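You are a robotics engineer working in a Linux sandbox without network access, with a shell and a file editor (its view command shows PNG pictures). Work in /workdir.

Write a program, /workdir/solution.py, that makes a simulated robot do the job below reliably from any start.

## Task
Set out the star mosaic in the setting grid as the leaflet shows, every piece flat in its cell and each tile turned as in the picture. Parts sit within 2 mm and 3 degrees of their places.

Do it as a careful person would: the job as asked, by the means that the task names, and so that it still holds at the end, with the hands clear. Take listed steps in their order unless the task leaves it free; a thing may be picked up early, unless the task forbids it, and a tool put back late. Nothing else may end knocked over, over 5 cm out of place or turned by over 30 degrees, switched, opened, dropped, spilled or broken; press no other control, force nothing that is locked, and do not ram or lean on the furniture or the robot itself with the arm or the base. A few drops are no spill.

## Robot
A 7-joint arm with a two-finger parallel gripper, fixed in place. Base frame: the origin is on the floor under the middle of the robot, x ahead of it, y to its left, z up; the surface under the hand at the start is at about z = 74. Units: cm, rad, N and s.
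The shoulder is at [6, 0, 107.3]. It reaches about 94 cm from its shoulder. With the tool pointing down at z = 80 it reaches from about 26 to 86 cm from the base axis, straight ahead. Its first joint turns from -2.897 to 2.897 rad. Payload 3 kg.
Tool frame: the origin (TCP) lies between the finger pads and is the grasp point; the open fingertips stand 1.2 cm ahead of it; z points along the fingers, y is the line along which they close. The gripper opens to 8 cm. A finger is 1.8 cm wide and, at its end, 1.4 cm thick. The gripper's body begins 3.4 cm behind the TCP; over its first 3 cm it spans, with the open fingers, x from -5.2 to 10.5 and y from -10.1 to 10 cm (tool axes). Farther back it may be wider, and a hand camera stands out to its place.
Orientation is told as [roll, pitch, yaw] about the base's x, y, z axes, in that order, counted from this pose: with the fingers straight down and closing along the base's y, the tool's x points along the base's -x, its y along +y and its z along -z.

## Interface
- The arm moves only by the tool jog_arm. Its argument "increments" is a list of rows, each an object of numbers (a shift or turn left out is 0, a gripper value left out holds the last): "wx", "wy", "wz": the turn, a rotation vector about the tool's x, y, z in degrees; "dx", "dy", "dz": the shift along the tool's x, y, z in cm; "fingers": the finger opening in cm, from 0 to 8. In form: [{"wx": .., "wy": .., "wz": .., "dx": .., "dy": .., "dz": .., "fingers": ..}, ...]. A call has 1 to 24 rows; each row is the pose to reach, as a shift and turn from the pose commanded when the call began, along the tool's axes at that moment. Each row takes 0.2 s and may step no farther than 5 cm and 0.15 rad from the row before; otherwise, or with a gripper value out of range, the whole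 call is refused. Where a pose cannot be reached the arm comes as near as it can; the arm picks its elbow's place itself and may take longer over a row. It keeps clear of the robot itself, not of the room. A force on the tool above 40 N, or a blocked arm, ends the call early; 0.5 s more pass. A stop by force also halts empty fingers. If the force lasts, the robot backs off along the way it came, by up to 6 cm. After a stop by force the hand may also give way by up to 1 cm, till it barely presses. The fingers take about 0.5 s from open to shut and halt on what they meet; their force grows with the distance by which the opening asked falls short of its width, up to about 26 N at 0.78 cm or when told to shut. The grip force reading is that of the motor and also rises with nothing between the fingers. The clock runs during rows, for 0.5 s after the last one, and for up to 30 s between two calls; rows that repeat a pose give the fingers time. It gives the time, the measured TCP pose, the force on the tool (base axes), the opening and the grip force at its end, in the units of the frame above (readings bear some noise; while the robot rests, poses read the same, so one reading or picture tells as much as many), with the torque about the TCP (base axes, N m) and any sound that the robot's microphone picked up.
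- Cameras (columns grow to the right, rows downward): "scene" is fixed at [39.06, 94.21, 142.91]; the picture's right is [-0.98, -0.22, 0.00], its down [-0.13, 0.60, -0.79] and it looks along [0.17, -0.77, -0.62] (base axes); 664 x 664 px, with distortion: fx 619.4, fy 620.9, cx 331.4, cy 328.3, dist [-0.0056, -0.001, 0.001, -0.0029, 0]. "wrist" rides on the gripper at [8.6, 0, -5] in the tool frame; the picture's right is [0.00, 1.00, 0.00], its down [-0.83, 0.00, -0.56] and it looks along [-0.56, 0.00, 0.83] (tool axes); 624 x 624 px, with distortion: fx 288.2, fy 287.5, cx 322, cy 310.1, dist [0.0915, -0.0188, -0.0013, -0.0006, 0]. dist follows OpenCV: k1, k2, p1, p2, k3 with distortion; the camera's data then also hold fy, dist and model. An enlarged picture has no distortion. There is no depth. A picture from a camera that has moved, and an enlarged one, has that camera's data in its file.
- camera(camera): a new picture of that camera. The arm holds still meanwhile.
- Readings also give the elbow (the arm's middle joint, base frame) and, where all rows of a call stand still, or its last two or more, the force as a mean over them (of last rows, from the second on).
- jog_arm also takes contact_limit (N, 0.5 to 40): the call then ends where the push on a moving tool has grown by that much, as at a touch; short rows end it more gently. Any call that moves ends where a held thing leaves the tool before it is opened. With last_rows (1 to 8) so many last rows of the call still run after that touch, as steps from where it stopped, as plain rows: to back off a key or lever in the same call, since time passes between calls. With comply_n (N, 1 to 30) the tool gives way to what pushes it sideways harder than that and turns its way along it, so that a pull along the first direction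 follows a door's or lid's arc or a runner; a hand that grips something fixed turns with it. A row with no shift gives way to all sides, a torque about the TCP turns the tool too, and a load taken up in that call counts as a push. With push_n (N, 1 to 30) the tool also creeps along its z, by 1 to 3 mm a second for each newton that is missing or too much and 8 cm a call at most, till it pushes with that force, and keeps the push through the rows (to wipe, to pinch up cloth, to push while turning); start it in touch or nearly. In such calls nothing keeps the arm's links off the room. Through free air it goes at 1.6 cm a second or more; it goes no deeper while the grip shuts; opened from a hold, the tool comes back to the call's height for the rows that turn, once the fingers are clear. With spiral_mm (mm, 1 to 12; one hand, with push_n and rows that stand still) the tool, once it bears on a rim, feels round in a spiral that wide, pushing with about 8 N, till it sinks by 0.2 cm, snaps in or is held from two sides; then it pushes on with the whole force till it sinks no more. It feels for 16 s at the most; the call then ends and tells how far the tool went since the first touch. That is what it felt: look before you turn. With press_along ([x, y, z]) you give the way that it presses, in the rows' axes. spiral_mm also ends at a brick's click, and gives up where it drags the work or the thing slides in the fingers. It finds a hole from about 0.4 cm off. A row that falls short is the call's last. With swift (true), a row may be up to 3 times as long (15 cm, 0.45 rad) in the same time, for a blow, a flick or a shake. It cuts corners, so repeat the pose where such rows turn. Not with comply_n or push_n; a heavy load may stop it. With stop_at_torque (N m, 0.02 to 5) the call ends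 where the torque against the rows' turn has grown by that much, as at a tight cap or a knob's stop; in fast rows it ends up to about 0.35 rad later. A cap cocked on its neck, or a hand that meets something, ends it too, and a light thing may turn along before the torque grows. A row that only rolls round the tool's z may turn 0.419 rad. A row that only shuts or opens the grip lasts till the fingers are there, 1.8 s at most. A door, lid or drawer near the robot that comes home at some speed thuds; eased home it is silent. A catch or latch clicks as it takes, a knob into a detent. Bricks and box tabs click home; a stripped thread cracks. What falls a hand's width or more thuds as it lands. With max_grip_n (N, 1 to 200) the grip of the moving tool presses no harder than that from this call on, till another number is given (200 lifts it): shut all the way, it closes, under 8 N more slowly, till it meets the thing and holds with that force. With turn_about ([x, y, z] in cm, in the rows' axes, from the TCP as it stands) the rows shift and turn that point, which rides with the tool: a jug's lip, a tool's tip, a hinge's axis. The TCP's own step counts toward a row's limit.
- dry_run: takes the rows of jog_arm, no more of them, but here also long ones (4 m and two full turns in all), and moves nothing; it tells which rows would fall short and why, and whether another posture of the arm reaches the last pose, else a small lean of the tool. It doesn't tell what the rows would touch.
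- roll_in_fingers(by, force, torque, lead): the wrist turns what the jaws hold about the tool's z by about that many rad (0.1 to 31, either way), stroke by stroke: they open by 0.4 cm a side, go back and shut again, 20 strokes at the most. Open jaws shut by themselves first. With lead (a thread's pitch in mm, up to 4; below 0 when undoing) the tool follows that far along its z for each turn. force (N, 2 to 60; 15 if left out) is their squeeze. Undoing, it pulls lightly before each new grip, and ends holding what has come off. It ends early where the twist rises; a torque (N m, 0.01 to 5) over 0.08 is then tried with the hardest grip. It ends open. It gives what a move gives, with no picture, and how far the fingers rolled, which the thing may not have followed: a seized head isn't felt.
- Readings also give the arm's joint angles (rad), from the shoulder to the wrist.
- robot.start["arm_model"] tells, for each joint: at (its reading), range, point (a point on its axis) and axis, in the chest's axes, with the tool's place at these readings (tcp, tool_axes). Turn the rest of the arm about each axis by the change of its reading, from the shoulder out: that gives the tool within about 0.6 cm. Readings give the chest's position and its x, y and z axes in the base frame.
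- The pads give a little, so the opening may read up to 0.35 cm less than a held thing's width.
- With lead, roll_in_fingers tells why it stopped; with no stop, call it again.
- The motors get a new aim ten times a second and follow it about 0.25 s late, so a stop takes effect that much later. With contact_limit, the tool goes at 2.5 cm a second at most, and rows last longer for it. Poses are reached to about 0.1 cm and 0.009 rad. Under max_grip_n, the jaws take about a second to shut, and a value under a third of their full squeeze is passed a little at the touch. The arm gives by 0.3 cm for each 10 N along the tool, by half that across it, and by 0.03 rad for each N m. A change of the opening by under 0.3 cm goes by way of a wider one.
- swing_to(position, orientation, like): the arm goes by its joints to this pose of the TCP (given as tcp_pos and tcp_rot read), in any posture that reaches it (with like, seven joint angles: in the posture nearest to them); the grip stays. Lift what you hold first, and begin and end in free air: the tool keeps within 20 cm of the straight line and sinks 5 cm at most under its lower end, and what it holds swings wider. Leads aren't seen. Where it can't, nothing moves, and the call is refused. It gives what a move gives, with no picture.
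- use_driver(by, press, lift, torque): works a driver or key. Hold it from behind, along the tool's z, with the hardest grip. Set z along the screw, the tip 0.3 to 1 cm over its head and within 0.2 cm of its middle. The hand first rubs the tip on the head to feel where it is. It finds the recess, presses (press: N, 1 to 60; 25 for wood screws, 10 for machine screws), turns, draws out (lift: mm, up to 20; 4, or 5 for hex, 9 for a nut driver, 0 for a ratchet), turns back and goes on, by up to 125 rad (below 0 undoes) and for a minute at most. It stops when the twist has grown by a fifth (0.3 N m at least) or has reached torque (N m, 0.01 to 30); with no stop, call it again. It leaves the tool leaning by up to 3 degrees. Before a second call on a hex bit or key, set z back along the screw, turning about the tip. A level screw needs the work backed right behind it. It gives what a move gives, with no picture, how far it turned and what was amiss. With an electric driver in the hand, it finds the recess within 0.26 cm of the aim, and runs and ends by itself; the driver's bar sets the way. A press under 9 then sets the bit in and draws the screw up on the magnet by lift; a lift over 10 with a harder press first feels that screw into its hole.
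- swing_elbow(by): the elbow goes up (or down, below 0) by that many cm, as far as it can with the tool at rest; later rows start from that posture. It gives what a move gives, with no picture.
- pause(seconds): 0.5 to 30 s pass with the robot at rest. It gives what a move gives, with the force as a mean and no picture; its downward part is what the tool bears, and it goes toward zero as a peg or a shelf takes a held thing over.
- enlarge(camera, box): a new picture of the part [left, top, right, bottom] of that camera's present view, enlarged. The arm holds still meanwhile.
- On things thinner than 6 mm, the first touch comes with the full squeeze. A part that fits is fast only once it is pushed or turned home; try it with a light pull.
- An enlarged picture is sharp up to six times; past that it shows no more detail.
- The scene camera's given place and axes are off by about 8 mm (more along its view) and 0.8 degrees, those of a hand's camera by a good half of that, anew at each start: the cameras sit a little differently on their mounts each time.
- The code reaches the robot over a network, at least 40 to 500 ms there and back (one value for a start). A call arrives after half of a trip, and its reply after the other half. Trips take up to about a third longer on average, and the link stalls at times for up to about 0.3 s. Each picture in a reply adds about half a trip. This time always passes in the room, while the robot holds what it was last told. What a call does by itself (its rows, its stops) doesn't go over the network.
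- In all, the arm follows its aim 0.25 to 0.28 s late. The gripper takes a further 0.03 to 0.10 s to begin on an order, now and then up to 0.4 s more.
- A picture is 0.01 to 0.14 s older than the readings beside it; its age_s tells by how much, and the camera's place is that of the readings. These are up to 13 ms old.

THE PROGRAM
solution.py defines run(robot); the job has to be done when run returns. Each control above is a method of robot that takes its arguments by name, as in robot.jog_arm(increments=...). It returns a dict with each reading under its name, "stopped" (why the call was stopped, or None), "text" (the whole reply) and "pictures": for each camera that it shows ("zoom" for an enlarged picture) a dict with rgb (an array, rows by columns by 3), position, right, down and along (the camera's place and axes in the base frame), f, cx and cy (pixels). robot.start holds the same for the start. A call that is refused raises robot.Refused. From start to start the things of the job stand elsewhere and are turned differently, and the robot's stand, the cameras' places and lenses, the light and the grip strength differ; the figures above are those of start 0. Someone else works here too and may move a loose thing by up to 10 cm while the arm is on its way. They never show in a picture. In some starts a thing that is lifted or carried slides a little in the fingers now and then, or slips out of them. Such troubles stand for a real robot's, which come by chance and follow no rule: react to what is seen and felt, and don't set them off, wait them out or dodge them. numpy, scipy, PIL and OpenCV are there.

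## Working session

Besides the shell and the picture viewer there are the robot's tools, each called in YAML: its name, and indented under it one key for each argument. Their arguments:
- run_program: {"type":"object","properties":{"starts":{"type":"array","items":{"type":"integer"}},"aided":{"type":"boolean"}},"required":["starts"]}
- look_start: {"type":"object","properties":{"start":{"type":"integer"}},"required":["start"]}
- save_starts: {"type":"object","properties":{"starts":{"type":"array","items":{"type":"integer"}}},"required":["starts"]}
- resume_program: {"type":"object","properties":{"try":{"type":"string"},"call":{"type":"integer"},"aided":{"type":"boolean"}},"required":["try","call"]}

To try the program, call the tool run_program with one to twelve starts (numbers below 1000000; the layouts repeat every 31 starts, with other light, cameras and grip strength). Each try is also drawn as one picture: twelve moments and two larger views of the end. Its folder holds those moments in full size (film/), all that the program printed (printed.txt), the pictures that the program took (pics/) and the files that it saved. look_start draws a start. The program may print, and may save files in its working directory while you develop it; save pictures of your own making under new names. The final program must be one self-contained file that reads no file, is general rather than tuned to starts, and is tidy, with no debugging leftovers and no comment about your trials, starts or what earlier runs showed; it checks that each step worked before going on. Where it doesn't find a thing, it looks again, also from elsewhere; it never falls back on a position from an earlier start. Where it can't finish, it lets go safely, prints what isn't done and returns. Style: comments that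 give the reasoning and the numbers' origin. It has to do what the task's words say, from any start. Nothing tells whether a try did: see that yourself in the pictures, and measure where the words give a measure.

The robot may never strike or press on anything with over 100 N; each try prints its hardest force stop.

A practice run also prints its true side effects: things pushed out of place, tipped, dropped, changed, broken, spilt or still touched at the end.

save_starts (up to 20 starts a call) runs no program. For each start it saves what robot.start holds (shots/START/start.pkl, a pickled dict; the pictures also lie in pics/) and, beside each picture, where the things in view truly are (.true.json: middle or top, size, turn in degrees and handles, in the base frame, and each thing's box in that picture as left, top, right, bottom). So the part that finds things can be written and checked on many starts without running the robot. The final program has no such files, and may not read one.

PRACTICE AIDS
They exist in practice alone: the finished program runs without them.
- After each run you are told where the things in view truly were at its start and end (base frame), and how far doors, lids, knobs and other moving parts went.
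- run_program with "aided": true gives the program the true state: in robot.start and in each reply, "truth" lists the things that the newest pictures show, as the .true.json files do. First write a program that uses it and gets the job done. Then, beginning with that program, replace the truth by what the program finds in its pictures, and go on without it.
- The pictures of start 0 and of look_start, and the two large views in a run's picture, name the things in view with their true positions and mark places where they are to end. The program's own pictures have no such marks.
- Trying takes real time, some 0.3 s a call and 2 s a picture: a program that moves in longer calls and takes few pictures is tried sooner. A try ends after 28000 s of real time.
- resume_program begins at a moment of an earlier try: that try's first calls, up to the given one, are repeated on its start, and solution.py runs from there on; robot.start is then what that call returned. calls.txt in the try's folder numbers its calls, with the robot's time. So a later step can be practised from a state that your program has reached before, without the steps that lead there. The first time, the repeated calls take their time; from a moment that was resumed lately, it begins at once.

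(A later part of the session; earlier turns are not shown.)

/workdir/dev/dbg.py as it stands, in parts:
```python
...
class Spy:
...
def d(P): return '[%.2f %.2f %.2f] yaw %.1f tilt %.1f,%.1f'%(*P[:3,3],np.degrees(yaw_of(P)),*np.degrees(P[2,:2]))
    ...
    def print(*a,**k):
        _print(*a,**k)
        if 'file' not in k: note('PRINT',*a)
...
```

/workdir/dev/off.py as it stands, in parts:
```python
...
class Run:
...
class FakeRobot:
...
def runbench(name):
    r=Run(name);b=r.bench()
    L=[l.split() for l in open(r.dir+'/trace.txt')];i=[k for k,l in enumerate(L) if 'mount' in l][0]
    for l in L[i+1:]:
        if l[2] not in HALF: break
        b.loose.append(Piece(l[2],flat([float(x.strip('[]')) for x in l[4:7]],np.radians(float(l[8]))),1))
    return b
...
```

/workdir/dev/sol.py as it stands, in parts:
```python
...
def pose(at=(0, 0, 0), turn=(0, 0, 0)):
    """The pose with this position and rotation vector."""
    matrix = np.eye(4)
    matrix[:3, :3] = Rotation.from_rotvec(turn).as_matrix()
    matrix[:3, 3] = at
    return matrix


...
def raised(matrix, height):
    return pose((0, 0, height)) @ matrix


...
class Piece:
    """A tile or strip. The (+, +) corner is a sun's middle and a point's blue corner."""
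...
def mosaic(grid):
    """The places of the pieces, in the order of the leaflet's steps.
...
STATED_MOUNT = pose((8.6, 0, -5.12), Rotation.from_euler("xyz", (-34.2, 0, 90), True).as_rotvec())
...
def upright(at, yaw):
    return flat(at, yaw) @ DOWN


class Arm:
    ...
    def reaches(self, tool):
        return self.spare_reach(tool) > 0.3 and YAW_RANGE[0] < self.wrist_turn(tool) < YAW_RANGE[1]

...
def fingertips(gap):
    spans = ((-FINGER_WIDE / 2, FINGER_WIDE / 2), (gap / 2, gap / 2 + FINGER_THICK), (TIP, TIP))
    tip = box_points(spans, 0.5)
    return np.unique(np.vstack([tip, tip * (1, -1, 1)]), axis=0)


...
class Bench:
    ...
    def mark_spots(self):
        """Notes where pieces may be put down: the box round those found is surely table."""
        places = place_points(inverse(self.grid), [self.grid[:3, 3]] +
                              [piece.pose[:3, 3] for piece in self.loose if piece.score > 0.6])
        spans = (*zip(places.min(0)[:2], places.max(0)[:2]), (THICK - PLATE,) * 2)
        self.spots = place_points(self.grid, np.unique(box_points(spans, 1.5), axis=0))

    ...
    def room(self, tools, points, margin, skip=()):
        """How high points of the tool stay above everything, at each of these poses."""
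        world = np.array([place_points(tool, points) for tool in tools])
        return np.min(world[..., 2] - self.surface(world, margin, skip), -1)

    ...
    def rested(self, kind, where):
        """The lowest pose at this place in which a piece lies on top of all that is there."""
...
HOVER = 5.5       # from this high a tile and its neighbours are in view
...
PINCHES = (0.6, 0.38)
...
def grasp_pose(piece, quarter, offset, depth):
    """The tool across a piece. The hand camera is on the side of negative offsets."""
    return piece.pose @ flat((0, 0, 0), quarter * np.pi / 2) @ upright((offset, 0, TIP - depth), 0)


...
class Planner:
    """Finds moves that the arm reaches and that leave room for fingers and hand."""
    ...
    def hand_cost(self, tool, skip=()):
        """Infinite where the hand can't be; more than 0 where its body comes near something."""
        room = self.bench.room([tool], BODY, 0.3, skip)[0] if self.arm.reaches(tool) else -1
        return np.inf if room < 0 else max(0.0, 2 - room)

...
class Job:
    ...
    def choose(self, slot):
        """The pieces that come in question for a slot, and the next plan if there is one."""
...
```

run_program:
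  starts: [49,112,124,125,126,127,128,129,130,131,132,133]
  aided: true

```text
start 49: the program ran to its end; ended at 912 s after 481 calls; force stops 0; side effects: none; picture: runs/024_start49/film.png
truly, at the start (base frame, cm): sun mosaic tile middle [44.5, 27.0, 74.5], turned -8.0 degrees; point mosaic tile middle [47.5, -6.2, 74.5], turned 90.0 degrees; point mosaic tile middle [63.9, 31.9, 74.5], turned 87.0 degrees; diamond mosaic tile middle [81.3, 38.1, 74.5], turned -77.0 degrees; border strip middle [58.2, 50.6, 74.5], turned -4.0 degrees; sun mosaic tile middle [64.3, -11.3, 74.5], turned 1.0 degrees; point mosaic tile middle [64.7, 38.4, 74.5], turned 89.0 degrees; point mosaic tile middle [44.1, 1.7, 74.5], turned 167.0 degrees; diamond mosaic tile middle [51.8, 31.0, 74.5], turned 18.0 degrees; border strip middle [76.5, 44.7, 74.5], turned 8.0 degrees; sun mosaic tile middle [80.3, 29.9, 74.5], turned 85.0 degrees; point mosaic tile middle [80.9, -11.1, 74.5], turned -180.0 degrees; point mosaic tile middle [53.6, -16.6, 74.5], turned 58.0 degrees; diamond mosaic tile middle [72.7, -10.7, 74.5], turned -78.0 degrees; border strip middle [65.8, -25.8, 74.5], turned -11.0 degrees; sun mosaic tile middle [85.6, -20.2, 74.5], turned 117.0 degrees
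truly, at the end (base frame, cm): sun mosaic tile middle [70.8, 12.6, 75.3], turned 0.0 degrees; point mosaic tile middle [70.8, 2.2, 75.3], turned 180.0 degrees; point mosaic tile middle [60.4, 12.6, 75.3], turned -180.0 degrees; diamond mosaic tile middle [76.0, 2.2, 75.3], turned -90.0 degrees; border strip middle [68.2, 21.5, 75.3], turned 0.0 degrees; sun mosaic tile middle [65.6, 12.6, 75.3], turned 90.0 degrees; point mosaic tile middle [65.6, 2.2, 75.3], turned -90.0 degrees; point mosaic tile middle [60.4, 7.4, 75.3], turned 90.0 degrees; diamond mosaic tile middle [60.4, 17.8, 75.3], turned 0.0 degrees; border strip middle [68.2, -1.5, 75.3], turned 0.0 degrees; sun mosaic tile middle [65.6, 7.4, 75.3], turned -180.0 degrees; point mosaic tile middle [70.8, 17.8, 75.3], turned 90.0 degrees; point mosaic tile middle [65.6, 17.8, 75.3], turned 0.0 degrees; diamond mosaic tile middle [60.4, 2.2, 75.3], turned -90.0 degrees; border strip middle [79.7, 10.0, 75.3], turned 90.0 degrees; sun mosaic tile middle [70.8, 7.4, 75.3], turned -89.0 degrees
The mosaic is set out.
robot time 912.0 cpu 108 pics 81

start 112: the program ran to its end; ended at 1144 s after 511 calls; force stops 0; side effects: none; picture: runs/024_start112/film.png
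truly, at the start (base frame, cm): sun mosaic tile middle [54.3, 37.7, 74.5], turned 18.0 degrees; point mosaic tile middle [55.1, -17.6, 74.5], turned 66.0 degrees; point mosaic tile middle [64.7, 30.1, 74.5], turned 48.0 degrees; diamond mosaic tile middle [83.9, 38.8, 74.5], turned -107.0 degrees; border strip middle [69.7, 54.5, 74.5], turned 6.0 degrees; sun mosaic tile middle [63.6, -10.8, 74.5], turned -3.0 degrees; point mosaic tile middle [62.8, 41.2, 74.5], turned 74.0 degrees; point mosaic tile middle [44.9, 0.6, 74.5], turned 161.0 degrees; diamond mosaic tile middle [54.9, 27.9, 74.5], turned 6.0 degrees; border strip middle [62.0, 48.3, 74.5], turned 2.0 degrees; sun mosaic tile middle [80.5, 28.5, 74.5], turned 84.0 degrees; point mosaic tile middle [81.6, -10.8, 74.5], turned 168.0 degrees; point mosaic tile middle [65.1, -19.0, 74.5], turned 86.0 degrees; diamond mosaic tile middle [71.6, -10.1, 74.5], turned -71.0 degrees; border strip middle [62.2, -26.4, 74.5], turned -5.0 degrees; sun mosaic tile middle [84.7, -20.3, 74.5], turned 101.0 degrees
truly, at the end (base frame, cm): sun mosaic tile middle [65.6, 12.6, 75.3], turned 90.0 degrees; point mosaic tile middle [70.8, 2.2, 75.3], turned -180.0 degrees; point mosaic tile middle [76.0, 12.6, 75.3], turned -90.0 degrees; diamond mosaic tile middle [76.0, 2.2, 75.3], turned -90.0 degrees; border strip middle [68.2, -1.5, 75.3], turned 0.0 degrees; sun mosaic tile middle [70.8, 12.6, 75.3], turned 0.0 degrees; point mosaic tile middle [70.8, 17.8, 75.3], turned 90.0 degrees; point mosaic tile middle [60.4, 7.4, 75.3], turned 90.0 degrees; diamond mosaic tile middle [60.4, 17.8, 75.3], turned 0.0 degrees; border strip middle [68.2, 21.5, 75.3], turned 0.0 degrees; sun mosaic tile middle [65.6, 7.4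, 75.3], turned 180.0 degrees; point mosaic tile middle [60.4, 12.6, 75.3], turned 180.0 degrees; point mosaic tile middle [76.0, 7.4, 75.3], turned 0.0 degrees; diamond mosaic tile middle [76.0, 17.8, 75.3], turned -90.0 degrees; border strip middle [79.7, 10.0, 75.3], turned 90.0 degrees; sun mosaic tile middle [70.8, 7.4, 75.3], turned -90.0 degrees
step 2, sun 3: stopped in row 5: the held thing left the tool; the commanded pose is now the measured one
step 6, strip 1: stopped in row 1: the held thing left the tool; the commanded pose is now the measured one
The mosaic is set out.
robot time 1143.9 cpu 118 pics 83

start 124: the program ran to its end; ended at 1215 s after 488 calls; force stops 0; side effects: none; picture: runs/024_start124/film.png
truly, at the start (base frame, cm): sun mosaic tile middle [55.5, 39.5, 74.5], turned -4.0 degrees; point mosaic tile middle [48.1, -5.6, 74.5], turned 64.0 degrees; point mosaic tile middle [62.8, 30.3, 74.5], turned 89.0 degrees; diamond mosaic tile middle [81.4, 38.0, 74.5], turned -97.0 degrees; border strip middle [73.4, 53.8, 74.5], turned 3.0 degrees; sun mosaic tile middle [64.3, -8.8, 74.5], turned 15.0 degrees; point mosaic tile middle [64.7, 37.8, 74.5], turned 92.0 degrees; point mosaic tile middle [56.4, -7.9, 74.5], turned -175.0 degrees; diamond mosaic tile middle [45.8, 20.0, 74.5], turned 25.0 degrees; border strip middle [71.5, 44.1, 74.5], turned 5.0 degrees; sun mosaic tile middle [80.0, 28.6, 74.5], turned 96.0 degrees; point mosaic tile middle [82.6, -11.1, 74.5], turned 162.0 degrees; point mosaic tile middle [60.9, -17.1, 74.5], turned 73.0 degrees; diamond mosaic tile middle [74.8, -11.2, 74.5], turned -93.0 degrees; border strip middle [67.4, -25.1, 74.5], turned 0.0 degrees; sun mosaic tile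 middle [85.0, -19.2, 74.5], turned 90.0 degrees
truly, at the end (base frame, cm): sun mosaic tile middle [65.6, 12.6, 75.3], turned 90.0 degrees; point mosaic tile middle [70.8, 2.2, 75.3], turned -179.0 degrees; point mosaic tile middle [65.6, 17.8, 75.3], turned 0.0 degrees; diamond mosaic tile middle [76.0, 2.2, 75.3], turned -90.0 degrees; border strip middle [68.2, -1.5, 75.3], turned 0.0 degrees; sun mosaic tile middle [70.8, 12.6, 75.3], turned 0.0 degrees; point mosaic tile middle [65.6, 2.2, 75.3], turned -90.0 degrees; point mosaic tile middle [60.4, 7.4, 75.3], turned 90.0 degrees; diamond mosaic tile middle [60.4, 17.8, 75.3], turned 0.0 degrees; border strip middle [68.2, 21.5, 75.3], turned 0.0 degrees; sun mosaic tile middle [65.6, 7.4, 75.3], turned 180.0 degrees; point mosaic tile middle [60.4, 12.6, 75.3], turned 180.0 degrees; point mosaic tile middle [70.8, 17.8, 75.3], turned 90.0 degrees; diamond mosaic tile middle [60.4, 2.2, 75.3], turned -90.0 degrees; border strip middle [56.7, 10.0, 75.3], turned 90.0 degrees; sun mosaic tile middle [70.8, 7.4, 75.3], turned -90.0 degrees
step 4, point 2: stopped in row 5: the held thing left the tool; the commanded pose is now the measured one
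step 4, point 2: stopped in row 1: the held thing left the tool; the commanded pose is now the measured one
The mosaic is set out.
robot time 1214.8 cpu 123 pics 82

start 125: the program ran to its end; ended at 1108 s after 515 calls; force stops 0; side effects: none; picture: runs/024_start125/film.png
truly, at the start (base frame, cm): sun mosaic tile middle [48.9, 39.6, 74.5], turned 16.0 degrees; point mosaic tile middle [50.5, -18.0, 74.5], turned 105.0 degrees; point mosaic tile middle [63.2, 31.4, 74.5], turned 99.0 degrees; diamond mosaic tile middle [84.7, 38.4, 74.5], turned -103.0 degrees; border strip middle [64.6, 52.1, 74.5], turned -11.0 degrees; sun mosaic tile middle [65.7, -8.6, 74.5], turned 14.0 degrees; point mosaic tile middle [62.2, 39.1, 74.5], turned 105.0 degrees; point mosaic tile middle [44.8, -0.2, 74.5], turned -179.0 degrees; diamond mosaic tile middle [55.7, 28.5, 74.5], turned 5.0 degrees; border strip middle [75.4, 45.4, 74.5], turned 4.0 degrees; sun mosaic tile middle [79.9, 28.3, 74.5], turned 86.0 degrees; point mosaic tile middle [82.5, -10.7, 74.5], turned 177.0 degrees; point mosaic tile middle [66.3, -18.6, 74.5], turned 83.0 degrees; diamond mosaic tile middle [73.1, -7.6, 74.5], turned -94.0 degrees; border strip middle [71.7, -24.5, 74.5], turned 2.0 degrees; sun mosaic tile middle [90.4, -16.6, 74.5], turned 68.0 degrees
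truly, at the end (base frame, cm): sun mosaic tile middle [65.6, 12.7, 75.3], turned 90.0 degrees; point mosaic tile middle [60.4, 12.6, 75.3], turned -180.0 degrees; point mosaic tile middle [65.6, 17.8, 75.3], turned -1.0 degrees; diamond mosaic tile middle [76.0, 2.2, 75.3], turned -90.0 degrees; border strip middle [68.2, 21.5, 75.3], turned 0.0 degrees; sun mosaic tile middle [70.8, 12.7, 75.3], turned 0.0 degrees; point mosaic tile middle [60.4, 7.4, 75.3], turned 89.0 degrees; point mosaic tile middle [76.0, 12.6, 75.3], turned -90.0 degrees; diamond mosaic tile middle [60.4, 2.2, 75.3], turned 0.0 degrees; border strip middle [56.7, 10.1, 75.3], turned -90.0 degrees; sun mosaic tile middle [65.6, 7.4, 75.3], turned -180.0 degrees; point mosaic tile middle [65.6, 2.2, 75.3], turned -90.0 degrees; point mosaic tile middle [70.8, 2.2, 75.3], turned -180.0 degrees; diamond mosaic tile middle [76.0, 17.8, 75.3], turned -90.0 degrees; border strip middle [79.7, 10.0, 75.3], turned 90.0 degrees; sun mosaic tile middle [70.8, 7.4, 75.3], turned -90.0 degrees
The mosaic is set out.
robot time 1107.5 cpu 131 pics 83

start 126: the program ran to its end; ended at 598 s after 276 calls; force stops 0; side effects: none; picture: runs/024_start126/film.png
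truly, at the start (base frame, cm): sun mosaic tile middle [48.5, 30.5, 74.5], turned -6.0 degrees; point mosaic tile middle [46.9, -11.8, 74.5], turned 82.0 degrees; point mosaic tile middle [64.7, 30.2, 74.5], turned 94.0 degrees; diamond mosaic tile middle [81.9, 37.7, 74.5], turned -89.0 degrees; border strip middle [66.0, 51.8, 74.5], turned -3.0 degrees; sun mosaic tile middle [62.7, -8.2, 74.5], turned 1.0 degrees; point mosaic tile middle [57.0, 41.1, 74.5], turned 101.0 degrees; point mosaic tile middle [55.0, -8.6, 74.5], turned 171.0 degrees; diamond mosaic tile middle [46.3, 18.3, 74.5], turned 32.0 degrees; border strip middle [72.8, 45.6, 74.5], turned 6.0 degrees; sun mosaic tile middle [80.9, 28.9, 74.5], turned 90.0 degrees; point mosaic tile middle [85.2, -7.7, 74.5], turned -177.0 degrees; point mosaic tile middle [54.8, -20.1, 74.5], turned 88.0 degrees; diamond mosaic tile middle [74.8, -9.4, 74.5], turned -103.0 degrees; border strip middle [57.0, -26.4, 74.5], turned -7.0 degrees; sun mosaic tile middle [81.8, -18.7, 74.5], turned 122.0 degrees
truly, at the end (base frame, cm): sun mosaic tile middle [70.8, 12.6, 75.3], turned 0.0 degrees; point mosaic tile middle [46.9, -11.8, 74.5], turned 82.0 degrees; point mosaic tile middle [60.4, 7.4, 75.3], turned 90.0 degrees; diamond mosaic tile middle [81.9, 37.7, 74.5], turned -89.0 degrees; border strip middle [66.0, 51.8, 74.5], turned -3.0 degrees; sun mosaic tile middle [65.6, 12.6, 75.3], turned 90.0 degrees; point mosaic tile middle [69.8, 17.7, 76.1], turned 101.0 degrees; point mosaic tile middle [76.0, 12.6, 75.3], turned -89.0 degrees; diamond mosaic tile middle [46.3, 18.3, 74.5], turned 32.0 degrees; border strip middle [72.8, 45.6, 74.5], turned 6.0 degrees; sun mosaic tile middle [70.8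, 7.4, 75.3], turned -90.0 degrees; point mosaic tile middle [85.2, -7.7, 74.5], turned -177.0 degrees; point mosaic tile middle [70.8, 2.2, 75.3], turned 180.0 degrees; diamond mosaic tile middle [74.8, -9.4, 74.5], turned -103.0 degrees; border strip middle [57.0, -26.4, 74.5], turned -7.0 degrees; sun mosaic tile middle [65.6, 7.4, 75.3], turned -180.0 degrees
step 2, sun 4: stopped in row 5: the held thing left the tool; the commanded pose is now the measured one
step 3, point 4: stopped in row 12: the held thing left the tool; the commanded pose is now the measured one
step 4, point 2: the fingers did not close on the piece's width
step 4, point 2: stopped in row 13: the held thing left the tool; the commanded pose is now the measured one
Not done (Trouble('no point can be gripped')): step 4, point 2; step 4, point 3; step 4, point 4; step 5, diamond 1; step 5, diamond 2; step 5, diamond 3; step 5, diamond 4; step 6, strip 1; step 6, strip 2; step 6, strip 3; step 6, strip 4
robot time 597.4 cpu 61 pics 51

start 127: the program ran to its end; ended at 1108 s after 500 calls; force stops 0; side effects: none; picture: runs/024_start127/film.png
truly, at the start (base frame, cm): sun mosaic tile middle [52.0, 39.6, 74.5], turned -12.0 degrees; point mosaic tile middle [49.0, -14.7, 74.5], turned 64.0 degrees; point mosaic tile middle [65.8, 28.5, 74.5], turned 88.0 degrees; diamond mosaic tile middle [85.3, 36.9, 74.5], turned -115.0 degrees; border strip middle [58.6, 52.6, 74.5], turned 6.0 degrees; sun mosaic tile middle [66.3, -11.6, 74.5], turned -6.0 degrees; point mosaic tile middle [62.9, 37.5, 74.5], turned 84.0 degrees; point mosaic tile middle [57.1, -13.4, 74.5], turned 178.0 degrees; diamond mosaic tile middle [47.3, 16.7, 74.5], turned -8.0 degrees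; border strip middle [69.9, 44.2, 74.5], turned 2.0 degrees; sun mosaic tile middle [81.0, 28.5, 74.5], turned 86.0 degrees; point mosaic tile middle [80.4, -10.2, 74.5], turned -170.0 degrees; point mosaic tile middle [65.0, -18.6, 74.5], turned 89.0 degrees; diamond mosaic tile middle [73.2, -9.7, 74.5], turned -91.0 degrees; border strip middle [68.0, -24.5, 74.5], turned 0.0 degrees; sun mosaic tile middle [86.8, -19.7, 74.5], turned 108.0 degrees
truly, at the end (base frame, cm): sun mosaic tile middle [70.8, 12.6, 75.3], turned 0.0 degrees; point mosaic tile middle [70.8, 17.8, 75.3], turned 90.0 degrees; point mosaic tile middle [76.0, 12.6, 75.3], turned -90.0 degrees; diamond mosaic tile middle [76.0, 2.2, 75.3], turned 180.0 degrees; border strip middle [56.7, 10.0, 75.3], turned -90.0 degrees; sun mosaic tile middle [65.6, 12.6, 75.3], turned 90.0 degrees; point mosaic tile middle [60.4, 7.4, 75.3], turned 90.0 degrees; point mosaic tile middle [70.8, 2.2, 75.3], turned -180.0 degrees; diamond mosaic tile middle [60.4, 2.2, 75.3], turned 0.0 degrees; border strip middle [68.2, 21.5, 75.3], turned 0.0 degrees; sun mosaic tile middle [65.6, 7.4, 75.3], turned -180.0 degrees; point mosaic tile middle [60.4, 12.6, 75.3], turned -180.0 degrees; point mosaic tile middle [76.0, 7.4, 75.3], turned 0.0 degrees; diamond mosaic tile middle [76.0, 17.8, 75.3], turned -90.0 degrees; border strip middle [79.7, 10.0, 75.3], turned 90.0 degrees; sun mosaic tile middle [70.8, 7.4, 75.3], turned -90.0 degrees
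step 4, point 1: stopped in row 14: the held thing left the tool; the commanded pose is now the measured one
step 4, point 1: the piece is not seen at its cell
The mosaic is set out.
robot time 1107.7 cpu 97 pics 82

start 128: the program ran to its end; ended at 1100 s after 530 calls; force stops 0; side effects: none; picture: runs/024_start128/film.png
truly, at the start (base frame, cm): sun mosaic tile middle [46.1, 36.3, 74.5], turned 28.0 degrees; point mosaic tile middle [51.7, -20.5, 74.5], turned 95.0 degrees; point mosaic tile middle [64.3, 31.2, 74.5], turned 112.0 degrees; diamond mosaic tile middle [84.8, 37.7, 74.5], turned -82.0 degrees; border strip middle [74.4, 51.1, 74.5], turned -3.0 degrees; sun mosaic tile middle [63.9, -10.9, 74.5], turned -13.0 degrees; point mosaic tile middle [62.0, 39.3, 74.5], turned 85.0 degrees; point mosaic tile middle [46.8, 1.5, 74.5], turned 164.0 degrees; diamond mosaic tile middle [48.7, 20.8, 74.5], turned 0.0 degrees; border strip middle [66.8, 45.7, 74.5], turned -7.0 degrees; sun mosaic tile middle [81.5, 28.1, 74.5], turned 86.0 degrees; point mosaic tile middle [80.1, -11.6, 74.5], turned 171.0 degrees; point mosaic tile middle [63.8, -18.7, 74.5], turned 90.0 degrees; diamond mosaic tile middle [72.6, -8.6, 74.5], turned -100.0 degrees; border strip middle [61.1, -27.5, 74.5], turned -3.0 degrees; sun mosaic tile middle [87.5, -15.8, 74.5], turned 98.0 degrees
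truly, at the end (base frame, cm): sun mosaic tile middle [65.6, 12.6, 75.3], turned 90.0 degrees; point mosaic tile middle [70.8, 17.8, 75.3], turned 89.0 degrees; point mosaic tile middle [65.6, 17.8, 75.3], turned 0.0 degrees; diamond mosaic tile middle [76.0, 2.2, 75.3], turned -90.0 degrees; border strip middle [68.2, -1.5, 75.3], turned 0.0 degrees; sun mosaic tile middle [70.8, 12.6, 75.3], turned 0.0 degrees; point mosaic tile middle [76.0, 7.4, 75.3], turned 0.0 degrees; point mosaic tile middle [60.4, 7.4, 75.3], turned 90.0 degrees; diamond mosaic tile middle [60.4, 17.9, 75.3], turned 0.0 degrees; border strip middle [79.7, 10.1, 75.3], turned -90.0 degrees; sun mosaic tile middle [65.6, 7.4, 75.3], turned -180.0 degrees; point mosaic tile middle [65.6, 2.2, 75.3], turned -90.0 degrees; point mosaic tile middle [70.8, 2.2, 75.3], turned 180.0 degrees; diamond mosaic tile middle [76.0, 17.8, 75.3], turned -90.0 degrees; border strip middle [68.2, 21.5, 75.3], turned 0.0 degrees; sun mosaic tile middle [70.8, 7.5, 75.3], turned -90.0 degrees
step 2, sun 2: the fingers did not close on the piece's width
The mosaic is set out.
robot time 1100.0 cpu 166 pics 88

start 129: the program ran to its end; ended at 1177 s after 544 calls; force stops 0; side effects: none; picture: runs/024_start129/film.png
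truly, at the start (base frame, cm): sun mosaic tile middle [43.2, 24.7, 74.5], turned -38.0 degrees; point mosaic tile middle [53.3, -18.2, 74.5], turned 64.0 degrees; point mosaic tile middle [65.3, 27.7, 74.5], turned 89.0 degrees; diamond mosaic tile middle [81.6, 38.7, 74.5], turned -104.0 degrees; border strip middle [74.6, 55.3, 74.5], turned 5.0 degrees; sun mosaic tile middle [63.6, -10.9, 74.5], turned 11.0 degrees; point mosaic tile middle [65.5, 36.1, 74.5], turned 79.0 degrees; point mosaic tile middle [43.1, 2.3, 74.5], turned 148.0 degrees; diamond mosaic tile middle [51.7, 28.0, 74.5], turned -12.0 degrees; border strip middle [76.3, 47.3, 74.5], turned 8.0 degrees; sun mosaic tile middle [83.6, 29.6, 74.5], turned 84.0 degrees; point mosaic tile middle [84.1, -8.8, 74.5], turned 180.0 degrees; point mosaic tile middle [61.7, -19.1, 74.5], turned 97.0 degrees; diamond mosaic tile middle [74.8, -10.2, 74.5], turned -66.0 degrees; border strip middle [63.9, -26.2, 74.5], turned 10.0 degrees; sun mosaic tile middle [83.5, -19.1, 74.5], turned 97.0 degrees
truly, at the end (base frame, cm): sun mosaic tile middle [70.8, 12.6, 75.3], turned 0.0 degrees; point mosaic tile middle [70.8, 2.2, 75.3], turned 180.0 degrees; point mosaic tile middle [76.0, 7.4, 75.3], turned 0.0 degrees; diamond mosaic tile middle [76.0, 2.2, 75.3], turned -90.0 degrees; border strip middle [68.2, -1.5, 75.3], turned 0.0 degrees; sun mosaic tile middle [65.6, 12.6, 75.3], turned 90.0 degrees; point mosaic tile middle [65.6, 17.8, 75.3], turned 0.0 degrees; point mosaic tile middle [60.4, 7.4, 75.3], turned 90.0 degrees; diamond mosaic tile middle [60.4, 17.8, 75.3], turned 0.0 degrees; border strip middle [56.7, 10.0, 75.3], turned -90.0 degrees; sun mosaic tile middle [70.8, 7.4,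 75.3], turned -90.0 degrees; point mosaic tile middle [65.6, 2.2, 75.3], turned -90.0 degrees; point mosaic tile middle [70.8, 17.8, 75.3], turned 90.0 degrees; diamond mosaic tile middle [76.0, 17.8, 75.3], turned 0.0 degrees; border strip middle [79.7, 10.0, 75.3], turned 90.0 degrees; sun mosaic tile middle [65.6, 7.4, 75.3], turned 180.0 degrees
step 5, diamond 1: stopped in row 2: the held thing left the tool; the commanded pose is now the measured one
step 5, diamond 1: stopped in row 1: the held thing left the tool; the commanded pose is now the measured one
step 6, strip 2: stopped in row 1: the held thing left the tool; the commanded pose is now the measured one
The mosaic is set out.
robot time 1177.1 cpu 130 pics 90

start 130: the program ran to its end; ended at 977 s after 499 calls; force stops 0; side effects: none; picture: runs/024_start130/film.png
truly, at the start (base frame, cm): sun mosaic tile middle [47.5, 39.0, 74.5], turned -5.0 degrees; point mosaic tile middle [46.8, -11.8, 74.5], turned 112.0 degrees; point mosaic tile middle [65.0, 31.9, 74.5], turned 95.0 degrees; diamond mosaic tile middle [84.5, 39.7, 74.5], turned -62.0 degrees; border strip middle [68.1, 51.8, 74.5], turned -8.0 degrees; sun mosaic tile middle [64.8, -10.5, 74.5], turned -11.0 degrees; point mosaic tile middle [66.5, 38.7, 74.5], turned 98.0 degrees; point mosaic tile middle [47.7, -4.0, 74.5], turned -172.0 degrees; diamond mosaic tile middle [52.2, 30.0, 74.5], turned -30.0 degrees; border strip middle [68.0, 45.9, 74.5], turned 5.0 degrees; sun mosaic tile middle [80.0, 30.8, 74.5], turned 94.0 degrees; point mosaic tile middle [81.2, -8.7, 74.5], turned -172.0 degrees; point mosaic tile middle [58.6, -18.0, 74.5], turned 68.0 degrees; diamond mosaic tile middle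 [73.7, -11.5, 74.5], turned -102.0 degrees; border strip middle [69.9, -24.7, 74.5], turned 1.0 degrees; sun mosaic tile middle [87.7, -15.6, 74.5], turned 94.0 degrees
truly, at the end (base frame, cm): sun mosaic tile middle [65.6, 12.6, 75.3], turned 90.0 degrees; point mosaic tile middle [70.8, 2.2, 75.3], turned 180.0 degrees; point mosaic tile middle [60.4, 7.4, 75.3], turned 90.0 degrees; diamond mosaic tile middle [76.0, 2.2, 75.3], turned -90.0 degrees; border strip middle [68.2, -1.5, 75.3], turned 0.0 degrees; sun mosaic tile middle [70.8, 12.6, 75.3], turned 0.0 degrees; point mosaic tile middle [70.8, 17.8, 75.3], turned 90.0 degrees; point mosaic tile middle [76.0, 12.6, 75.3], turned -90.0 degrees; diamond mosaic tile middle [60.4, 2.2, 75.3], turned -90.0 degrees; border strip middle [68.2, 21.5, 75.3], turned 0.0 degrees; sun mosaic tile middle [70.8, 7.4, 75.3], turned -90.0 degrees; point mosaic tile middle [60.4, 12.6, 75.3], turned -180.0 degrees; point mosaic tile middle [65.6, 17.8, 75.3], turned 0.0 degrees; diamond mosaic tile middle [76.0, 17.8, 75.3], turned -90.0 degrees; border strip middle [79.7, 10.0, 75.3], turned 90.0 degrees; sun mosaic tile middle [65.6, 7.4, 75.3], turned 179.0 degrees
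The mosaic is set out.
robot time 977.2 cpu 101 pics 79

start 131: the program ran to its end; ended at 1184 s after 528 calls; force stops 0; side effects: none; picture: runs/024_start131/film.png
truly, at the start (base frame, cm): sun mosaic tile middle [57.0, 37.2, 74.5], turned 14.0 degrees; point mosaic tile middle [46.0, -7.2, 74.5], turned 79.0 degrees; point mosaic tile middle [64.9, 29.6, 74.5], turned 70.0 degrees; diamond mosaic tile middle [81.0, 41.6, 74.5], turned -61.0 degrees; border strip middle [63.2, 55.6, 74.5], turned -32.0 degrees; sun mosaic tile middle [66.2, -10.0, 74.5], turned 3.0 degrees; point mosaic tile middle [66.7, 36.8, 74.5], turned 94.0 degrees; point mosaic tile middle [58.9, -11.3, 74.5], turned 177.0 degrees; diamond mosaic tile middle [54.0, 29.2, 74.5], turned 10.0 degrees; border strip middle [65.6, 45.2, 74.5], turned 5.0 degrees; sun mosaic tile middle [82.4, 28.5, 74.5], turned 95.0 degrees; point mosaic tile middle [82.6, -7.9, 74.5], turned -178.0 degrees; point mosaic tile middle [64.7, -18.4, 74.5], turned 92.0 degrees; diamond mosaic tile middle [73.4, -8.5, 74.5], turned -99.0 degrees; border strip middle [64.7, -25.1, 74.5], turned 9.0 degrees; sun mosaic tile middle [90.1, -18.1, 74.5], turned 61.0 degrees
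truly, at the end (base frame, cm): sun mosaic tile middle [70.8, 12.6, 75.3], turned 0.0 degrees; point mosaic tile middle [70.8, 2.3, 75.3], turned -180.0 degrees; point mosaic tile middle [65.6, 17.8, 75.3], turned 0.0 degrees; diamond mosaic tile middle [76.0, 2.2, 75.3], turned -90.0 degrees; border strip middle [68.2, -1.4, 75.3], turned 0.0 degrees; sun mosaic tile middle [65.6, 12.6, 75.3], turned 90.0 degrees; point mosaic tile middle [60.4, 7.4, 75.3], turned 91.0 degrees; point mosaic tile middle [70.7, 17.8, 75.3], turned 90.0 degrees; diamond mosaic tile middle [60.4, 17.9, 75.3], turned 0.0 degrees; border strip middle [79.7, 10.0, 75.3], turned -90.0 degrees; sun mosaic tile middle [70.8, 7.4, 75.3], turned -90.0 degrees; point mosaic tile middle [60.4, 12.7, 75.3], turned 180.0 degrees; point mosaic tile middle [76.0, 7.4, 75.3], turned 0.0 degrees; diamond mosaic tile middle [76.0, 17.8, 75.3], turned -90.0 degrees; border strip middle [68.2, 21.5, 75.3], turned 0.0 degrees; sun mosaic tile middle [65.6, 7.5, 75.3], turned -180.0 degrees
step 3, point 1: stopped in row 17: the held thing left the tool; the commanded pose is now the measured one
step 3, point 1: the piece is not seen at its cell
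The mosaic is set out.
robot time 1183.7 cpu 110 pics 85

start 132: the program ran to its end; ended at 1190 s after 571 calls; force stops 0; side effects: none; picture: runs/024_start132/film.png
truly, at the start (base frame, cm): sun mosaic tile middle [49.4, 29.4, 74.5], turned 6.0 degrees; point mosaic tile middle [53.6, -17.8, 74.5], turned 76.0 degrees; point mosaic tile middle [66.0, 29.6, 74.5], turned 90.0 degrees; diamond mosaic tile middle [83.8, 39.9, 74.5], turned -103.0 degrees; border strip middle [75.3, 53.2, 74.5], turned 6.0 degrees; sun mosaic tile middle [65.1, -10.8, 74.5], turned 37.0 degrees; point mosaic tile middle [66.0, 37.9, 74.5], turned 109.0 degrees; point mosaic tile middle [55.0, -8.9, 74.5], turned 180.0 degrees; diamond mosaic tile middle [46.6, 19.9, 74.5], turned 14.0 degrees; border strip middle [71.4, 47.7, 74.5], turned 5.0 degrees; sun mosaic tile middle [81.6, 28.7, 74.5], turned 85.0 degrees; point mosaic tile middle [80.5, -11.8, 74.5], turned -177.0 degrees; point mosaic tile middle [61.6, -21.3, 74.5], turned 94.0 degrees; diamond mosaic tile middle [73.3, -8.2, 74.5], turned -86.0 degrees; border strip middle [76.4, -26.1, 74.5], turned -9.0 degrees; sun mosaic tile middle [91.9, -14.9, 74.5], turned 127.0 degrees
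truly, at the end (base frame, cm): sun mosaic tile middle [70.8, 12.6, 75.3], turned 0.0 degrees; point mosaic tile middle [70.8, 2.2, 75.3], turned 180.0 degrees; point mosaic tile middle [65.6, 2.2, 75.3], turned -90.0 degrees; diamond mosaic tile middle [76.0, 2.2, 75.3], turned -89.0 degrees; border strip middle [68.2, -1.5, 75.3], turned 0.0 degrees; sun mosaic tile middle [65.6, 12.6, 75.3], turned 90.0 degrees; point mosaic tile middle [60.4, 7.4, 75.3], turned 90.0 degrees; point mosaic tile middle [76.0, 12.6, 75.3], turned -90.0 degrees; diamond mosaic tile middle [60.4, 17.8, 75.3], turned 0.0 degrees; border strip middle [56.7, 10.0, 75.3], turned -90.0 degrees; sun mosaic tile middle [70.8, 7.4, 75.3], turned -90.0 degrees; point mosaic tile middle [60.4, 12.6, 75.3], turned -180.0 degrees; point mosaic tile middle [76.0, 7.4, 75.3], turned 0.0 degrees; diamond mosaic tile middle [76.0, 17.8, 75.3], turned -90.0 degrees; border strip middle [79.7, 10.0, 75.3], turned -90.0 degrees; sun mosaic tile middle [65.6, 7.4, 75.3], turned 180.0 degrees
step 2, sun 4: stopped in row 6: the held thing left the tool; the commanded pose is now the measured one
step 3, point 1: stopped in row 16: the held thing left the tool; the commanded pose is now the measured one
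step 3, point 1: the piece is not seen at its cell
step 5, diamond 3: a finger met something beside the piece
The mosaic is set out.
robot time 1189.5 cpu 185 pics 95

start 133: the program ran to its end; ended at 1131 s after 535 calls; force stops 0; side effects: none; picture: runs/024_start133/film.png
truly, at the start (base frame, cm): sun mosaic tile middle [54.3, -13.5, 74.5], turned -57.0 degrees; point mosaic tile middle [27.2, -39.2, 74.5], turned 70.0 degrees; point mosaic tile middle [67.7, -24.9, 74.5], turned 54.0 degrees; diamond mosaic tile middle [88.2, -27.3, 74.5], turned -121.0 degrees; border strip middle [92.5, -17.6, 74.5], turned -42.0 degrees; sun mosaic tile middle [38.0, -52.5, 74.5], turned -33.0 degrees; point mosaic tile middle [66.2, -11.1, 74.5], turned 27.0 degrees; point mosaic tile middle [30.4, -48.1, 74.5], turned 125.0 degrees; diamond mosaic tile middle [45.6, -21.4, 74.5], turned -50.0 degrees; border strip middle [77.4, -14.0, 74.5], turned -43.0 degrees; sun mosaic tile middle [80.5, -35.6, 74.5], turned 69.0 degrees; point mosaic tile middle [50.6, -65.3, 74.5], turned 113.0 degrees; point mosaic tile middle [33.9, -58.8, 74.5], turned 54.0 degrees; diamond mosaic tile middle [43.6, -58.2, 74.5], turned -121.0 degrees; border strip middle [28.2, -63.3, 74.5], turned -44.0 degrees; sun mosaic tile middle [44.7, -74.8, 74.5], turned 41.0 degrees
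truly, at the end (base frame, cm): sun mosaic tile middle [59.0, -41.1, 75.3], turned -45.0 degrees; point mosaic tile middle [47.9, -37.5, 75.3], turned 45.0 degrees; point mosaic tile middle [59.0, -33.8, 75.3], turned -45.0 degrees; diamond mosaic tile middle [55.3, -52.2, 75.3], turned -135.0 degrees; border strip middle [47.1, -49.3, 75.3], turned -45.0 degrees; sun mosaic tile middle [55.3, -37.5, 75.3], turned 45.0 degrees; point mosaic tile middle [51.6, -33.8, 75.3], turned 135.0 degrees; point mosaic tile middle [62.6, -37.5, 75.3], turned 45.0 degrees; diamond mosaic tile middle [66.3, -41.1, 75.3], turned -45.0 degrees; border strip middle [63.4, -33.0, 75.3], turned -45.0 degrees; sun mosaic tile middle [55.3, -44.9, 75.3], turned -135.0 degrees; point mosaic tile middle [48.0, -44.9, 75.3], turned -135.0 degrees; point mosaic tile middle [51.6, -48.5, 75.3], turned 135.0 degrees; diamond mosaic tile middle [55.3, -30.1, 75.3], turned -135.0 degrees; border strip middle [63.4, -49.3, 75.3], turned 45.0 degrees; sun mosaic tile middle [51.6, -41.1, 75.3], turned 135.0 degrees
step 4, point 2: stopped in row 12: the held thing left the tool; the commanded pose is now the measured one
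The mosaic is set out.
robot time 1130.9 cpu 146 pics 86
```

```bash
cd /workdir && tail -32 runs/024_start126/trace.txt | cut -c1-220; ls runs/024_start126/pics | tail -8; cat tmp/k8.py
```

```text
 475.9 p041 held [-0.04 -0.02 -0.61] yaw -90.0 tilt -0.0,-0.0 fits 0.96 0.96 1
 480.7 p041   down False [-0.02 -0.10 0.27] yaw -0.1 tilt 0.1,-0.1 lag [-0.02 -0.1  -0.03]
 485.9 p042 inspect 0.98 [-0.01 0.03 0.00] yaw 0.1 tilt -0.0,0.0
 485.9 p042        TRUE err [-0.05  0.05  0.02] yaw 180.0 tilt 0
 492.1 p042 proud 0.005
 493.9 p042 ===== step 4, point 1
 497.2 p043 scan 12 po0.97@72,-13,75.6 di0.71@75,-9,75.0
 497.2 p043 plan set point 0.97 [72.21 -13.24 75.65] yaw 57.0 tilt 15.1,-0.3 | grasp [72.13 -13.37 76.22] yaw 57.0 tilt 15.1,-0.3 gap 6.0 
 497.2 p043        TRUE err [-12.99  -5.54   0.65] yaw -177.0 tilt 0
 507.3 p043 picked gap 4.71 held [0.08 0.00 -0.55] yaw 0.0 tilt -0.0,-0.0
 514.6 p044 held [0.08 -0.02 -0.55] yaw -0.0 tilt -0.0,0.0 fits 0.76 0.76 1
 518.8 p044   down True [0.00 0.12 0.64] yaw -0.1 tilt 0.1,-0.2 lag [ 0.   -0.12 -0.  ]
 523.8 p045 inspect 0.89 [0.02 0.02 0.00] yaw 0.0 tilt 0.0,-0.0
 523.8 p045        TRUE err [-0.07 -5.19  0.02] yaw -89.0 tilt 0
 529.8 p045 proud 0.005
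 531.5 p045 ===== step 4, point 2
 535.5 p046 scan 11 po0.99@57,41,75.0
 535.5 p046 plan set point 0.99 [56.95 41.16 75.02] yaw -79.4 tilt -0.0,-0.0 | grasp [56.95 41.16 75.62] yaw -169.4 tilt 0.0,-0.0 gap 6.0 
 535.5 p046        TRUE err [-0.05  0.06  0.02] yaw 101.0 tilt 0
 544.5 p046 PRINT step 4, point 2: the fingers did not close on the piece's width
 544.5 p046 RECOVER
 555.7 p047 scan 12 st1.00@66,52,75.0 st1.00@73,46,75.0 po0.96@63,35,75.0
 559.5 p048 scan 12 po0.99@63,35,75.0
 559.5 p048 plan set point 0.99 [62.70 34.81 75.02] yaw -79.3 tilt -0.0,0.0 | grasp [62.70 34.81 75.62] yaw 10.7 tilt 0.0,0.0 gap 6.0 
 559.5 p048        TRUE err [0.   0.01 0.02] yaw 101.0 tilt 0
 569.3 p048 picked gap 4.7 held [0.09 0.00 -0.60] yaw -90.0 tilt -0.0,0.0
 572.7 p048 PRINT step 4, point 2: stopped in row 13: the held thing left the tool; the commanded pose is now the measured one
 572.7 p048 RECOVER
 577.2 p049 scan 12 po0.99@70,18,76.7
 584.2 p050 scan 12 po0.98@70,18,76.5
 589.3 p051 scan 12 di1.00@75,-9,75.0
 589.3 p051 PRINT Not done (Trouble('no point can be gripped')): step 4, point 2; step 4, point 3; step 4, point 4; step 5, diamond 1; step 5, diamond 2; step 5, diamond 3; step 5, diamond 4; step 6, strip 1; step 6, str
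300_wrist.json
300_wrist.png
310_wrist.json
310_wrist.png
312_wrist.json
312_wrist.png
314_wrist.json
314_wrist.png
import sys;sys.path.insert(0,'/workdir/dev')
from off import *
ims=[]
for a in sys.argv[1:]:
    name,n=a.split(':');r=Run(name);n=int(n)
    P=[Piece(k,p,s) for e in r.log if e[0]=='scan' and e[1]==n for k,p,s in e[3]]
    ims.append(show(r.view(n),P))
sheet(ims,min(3,len(ims)),624)
```

View /workdir/runs/024_start126/film.png

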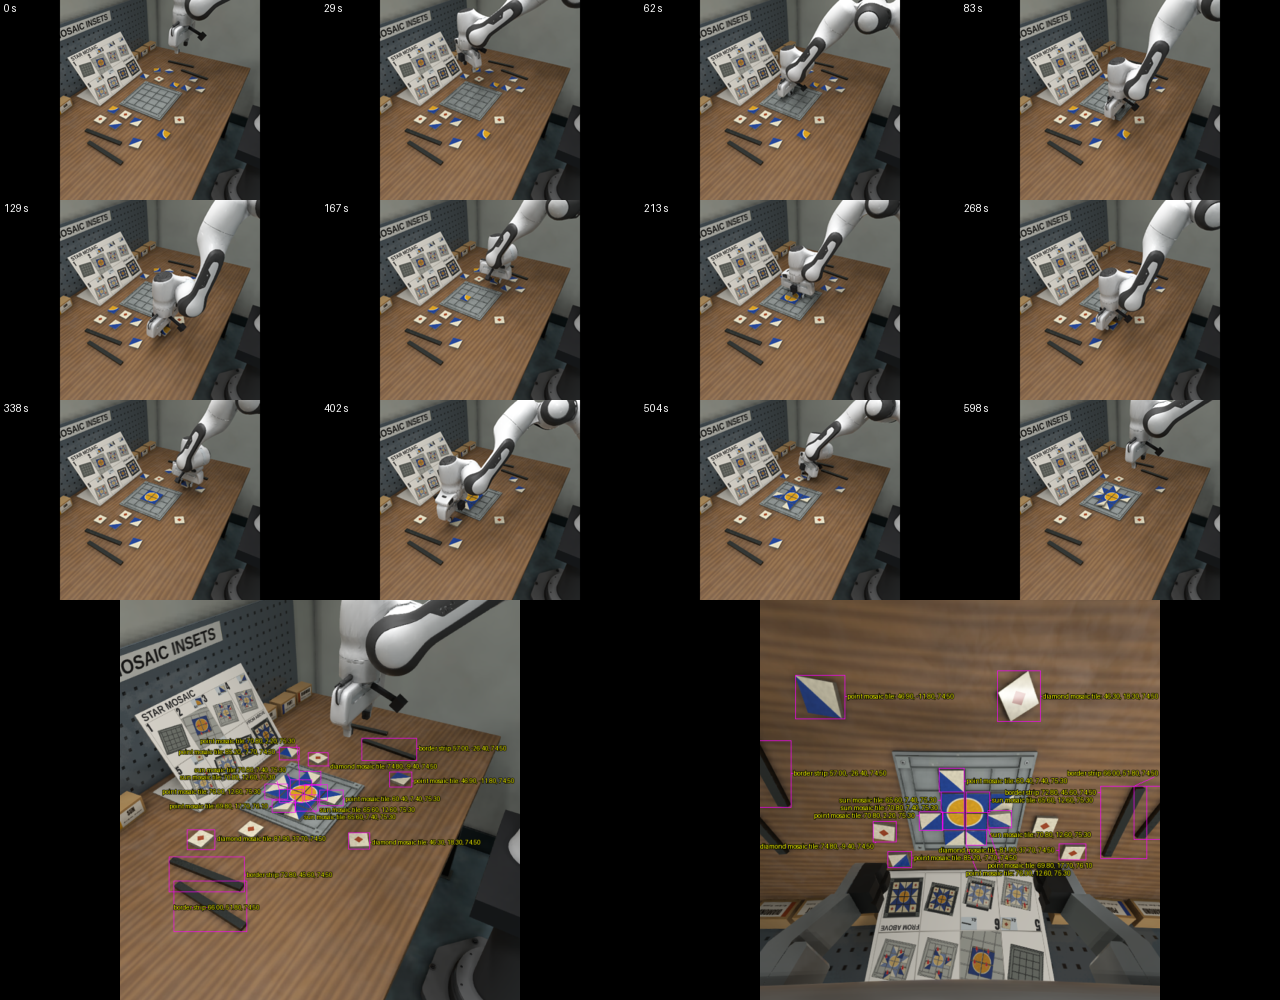

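```bash
cd /workdir && python tmp/k8.py 024_start126:49 024_start126:50 && cat > tmp/c2.py <<'E'
import sys;sys.path.insert(0,'/workdir/tmp')
from mc import *
name='024_start126'
r=Run(name);b=runbench(name);b.mark_spots()
j=Job(FakeRobot());j.bench=b;j.planner=P=Planner(j.arm,b,STATED_MOUNT);j.slots=mosaic(b.grid)
for t in j.slots[:9]: b.seated[t.name]=Piece(t.kind,t.pose)
keep=[(46.9,-11.8),(81.9,37.7),(66,51.8),(46.3,18.3),(72.8,45.6),(85.2,-7.7),(74.8,-9.4),(57,-26.4)]
print([(p.kind,p.pose[:2,3].round(0)) for p in b.loose])
b.loose=[p for p in b.loose if p.kind in('strip','diamond') or min(np.hypot(*(p.pose[:2,3]-k)) for k in keep)<1]
for n in (49,50):
  for e in r.log:
    if e[0]=='scan' and e[1]==n:
        k,p,s=e[3][0];q=Piece(k,p,s);print(n,d(p),'rested',d(b.rested(k,p)))
        for qu in range(4):
            for depth in PINCHES:
                tool=grasp_pose(q,qu,0,depth)
                print('   ',qu,depth,P.hand_cost(tool),j.arm.reaches(raised(tool,HOVER)),[round(b.room([tool],fingertips(4.8+pl),m,[q])[0],2) for pl,m in ((1.2,.3),(.8,.15),(.5,.05))])
b.loose.append(q);j.arm.aim=upright((70,18,82),0)
s=j.slots[9];print(s.name,d(s.pose));print(j.choose(s))
pickle.dump((b,j.arm.aim,s),open('tmp/mc_126.pkl','wb'))
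E
python tmp/c2.py
```

```text
[('strip', array([66., 52.])), ('strip', array([73., 46.])), ('diamond', array([46., 18.])), ('sun', array([48., 31.])), ('point', array([57., 41.])), ('diamond', array([73., 29.])), ('point', array([65., 30.])), ('point', array([73., 37.])), ('diamond', array([82., 38.])), ('diamond', array([75., -9.])), ('sun', array([63., -8.])), ('strip', array([ 71., -35.])), ('point', array([ 55., -20.])), ('point', array([55., -9.])), ('point', array([ 74., -22.])), ('point', array([ 47., -12.])), ('point', array([85., -8.])), ('sun', array([ 82., -19.])), ('strip', array([ 57., -26.])), ('sun', array([81., 29.]))]
49 [69.74 17.68 76.68] yaw -78.3 tilt -6.0,-11.6 rested [69.74 17.68 76.61] yaw -78.3 tilt 0.0,-6.8
    0 0.6 0.0 True [np.float64(-0.22), np.float64(-0.17), np.float64(-0.14)]
    0 0.38 0.0 True [np.float64(-0.0), np.float64(0.04), np.float64(0.07)]
    1 0.6 0.0 True [np.float64(-0.37), np.float64(-0.35), np.float64(-0.34)]
    1 0.38 0.0 True [np.float64(-0.16), np.float64(-0.14), np.float64(-0.12)]
    2 0.6 0.0 True [np.float64(-0.22), np.float64(-0.17), np.float64(-0.14)]
    2 0.38 0.0 True [np.float64(-0.0), np.float64(0.04), np.float64(0.07)]
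    3 0.6 0.0 True [np.float64(-0.37), np.float64(-0.35), np.float64(-0.34)]
    3 0.38 0.0 True [np.float64(-0.16), np.float64(-0.14), np.float64(-0.12)]
50 [69.85 17.81 76.51] yaw -78.2 tilt -6.8,-14.1 rested [69.85 17.81 76.61] yaw -78.2 tilt 0.0,-6.8
    0 0.6 0.0 True [np.float64(-0.58), np.float64(-0.53), np.float64(-0.5)]
    0 0.38 0.0 True [np.float64(-0.37), np.float64(-0.32), np.float64(-0.28)]
    1 0.6 0.0 True [np.float64(-0.63), np.float64(-0.61), np.float64(-0.59)]
    1 0.38 0.0 True [np.float64(-0.42), np.float64(-0.4), np.float64(-0.38)]
    2 0.6 0.0 True [np.float64(-0.58), np.float64(-0.53), np.float64(-0.5)]
    2 0.38 0.0 True [np.float64(-0.37), np.float64(-0.32), np.float64(-0.28)]
    3 0.6 0.0 True [np.float64(-0.63), np.float64(-0.61), np.float64(-0.59)]
    3 0.38 0.0 True [np.float64(-0.42), np.float64(-0.4), np.float64(-0.38)]
step 4, point 2 [70.76 17.83 75.82] yaw -90.0 tilt 0.0,0.0
([<sol.Piece object at 0x7f2e25752050>], None)
```

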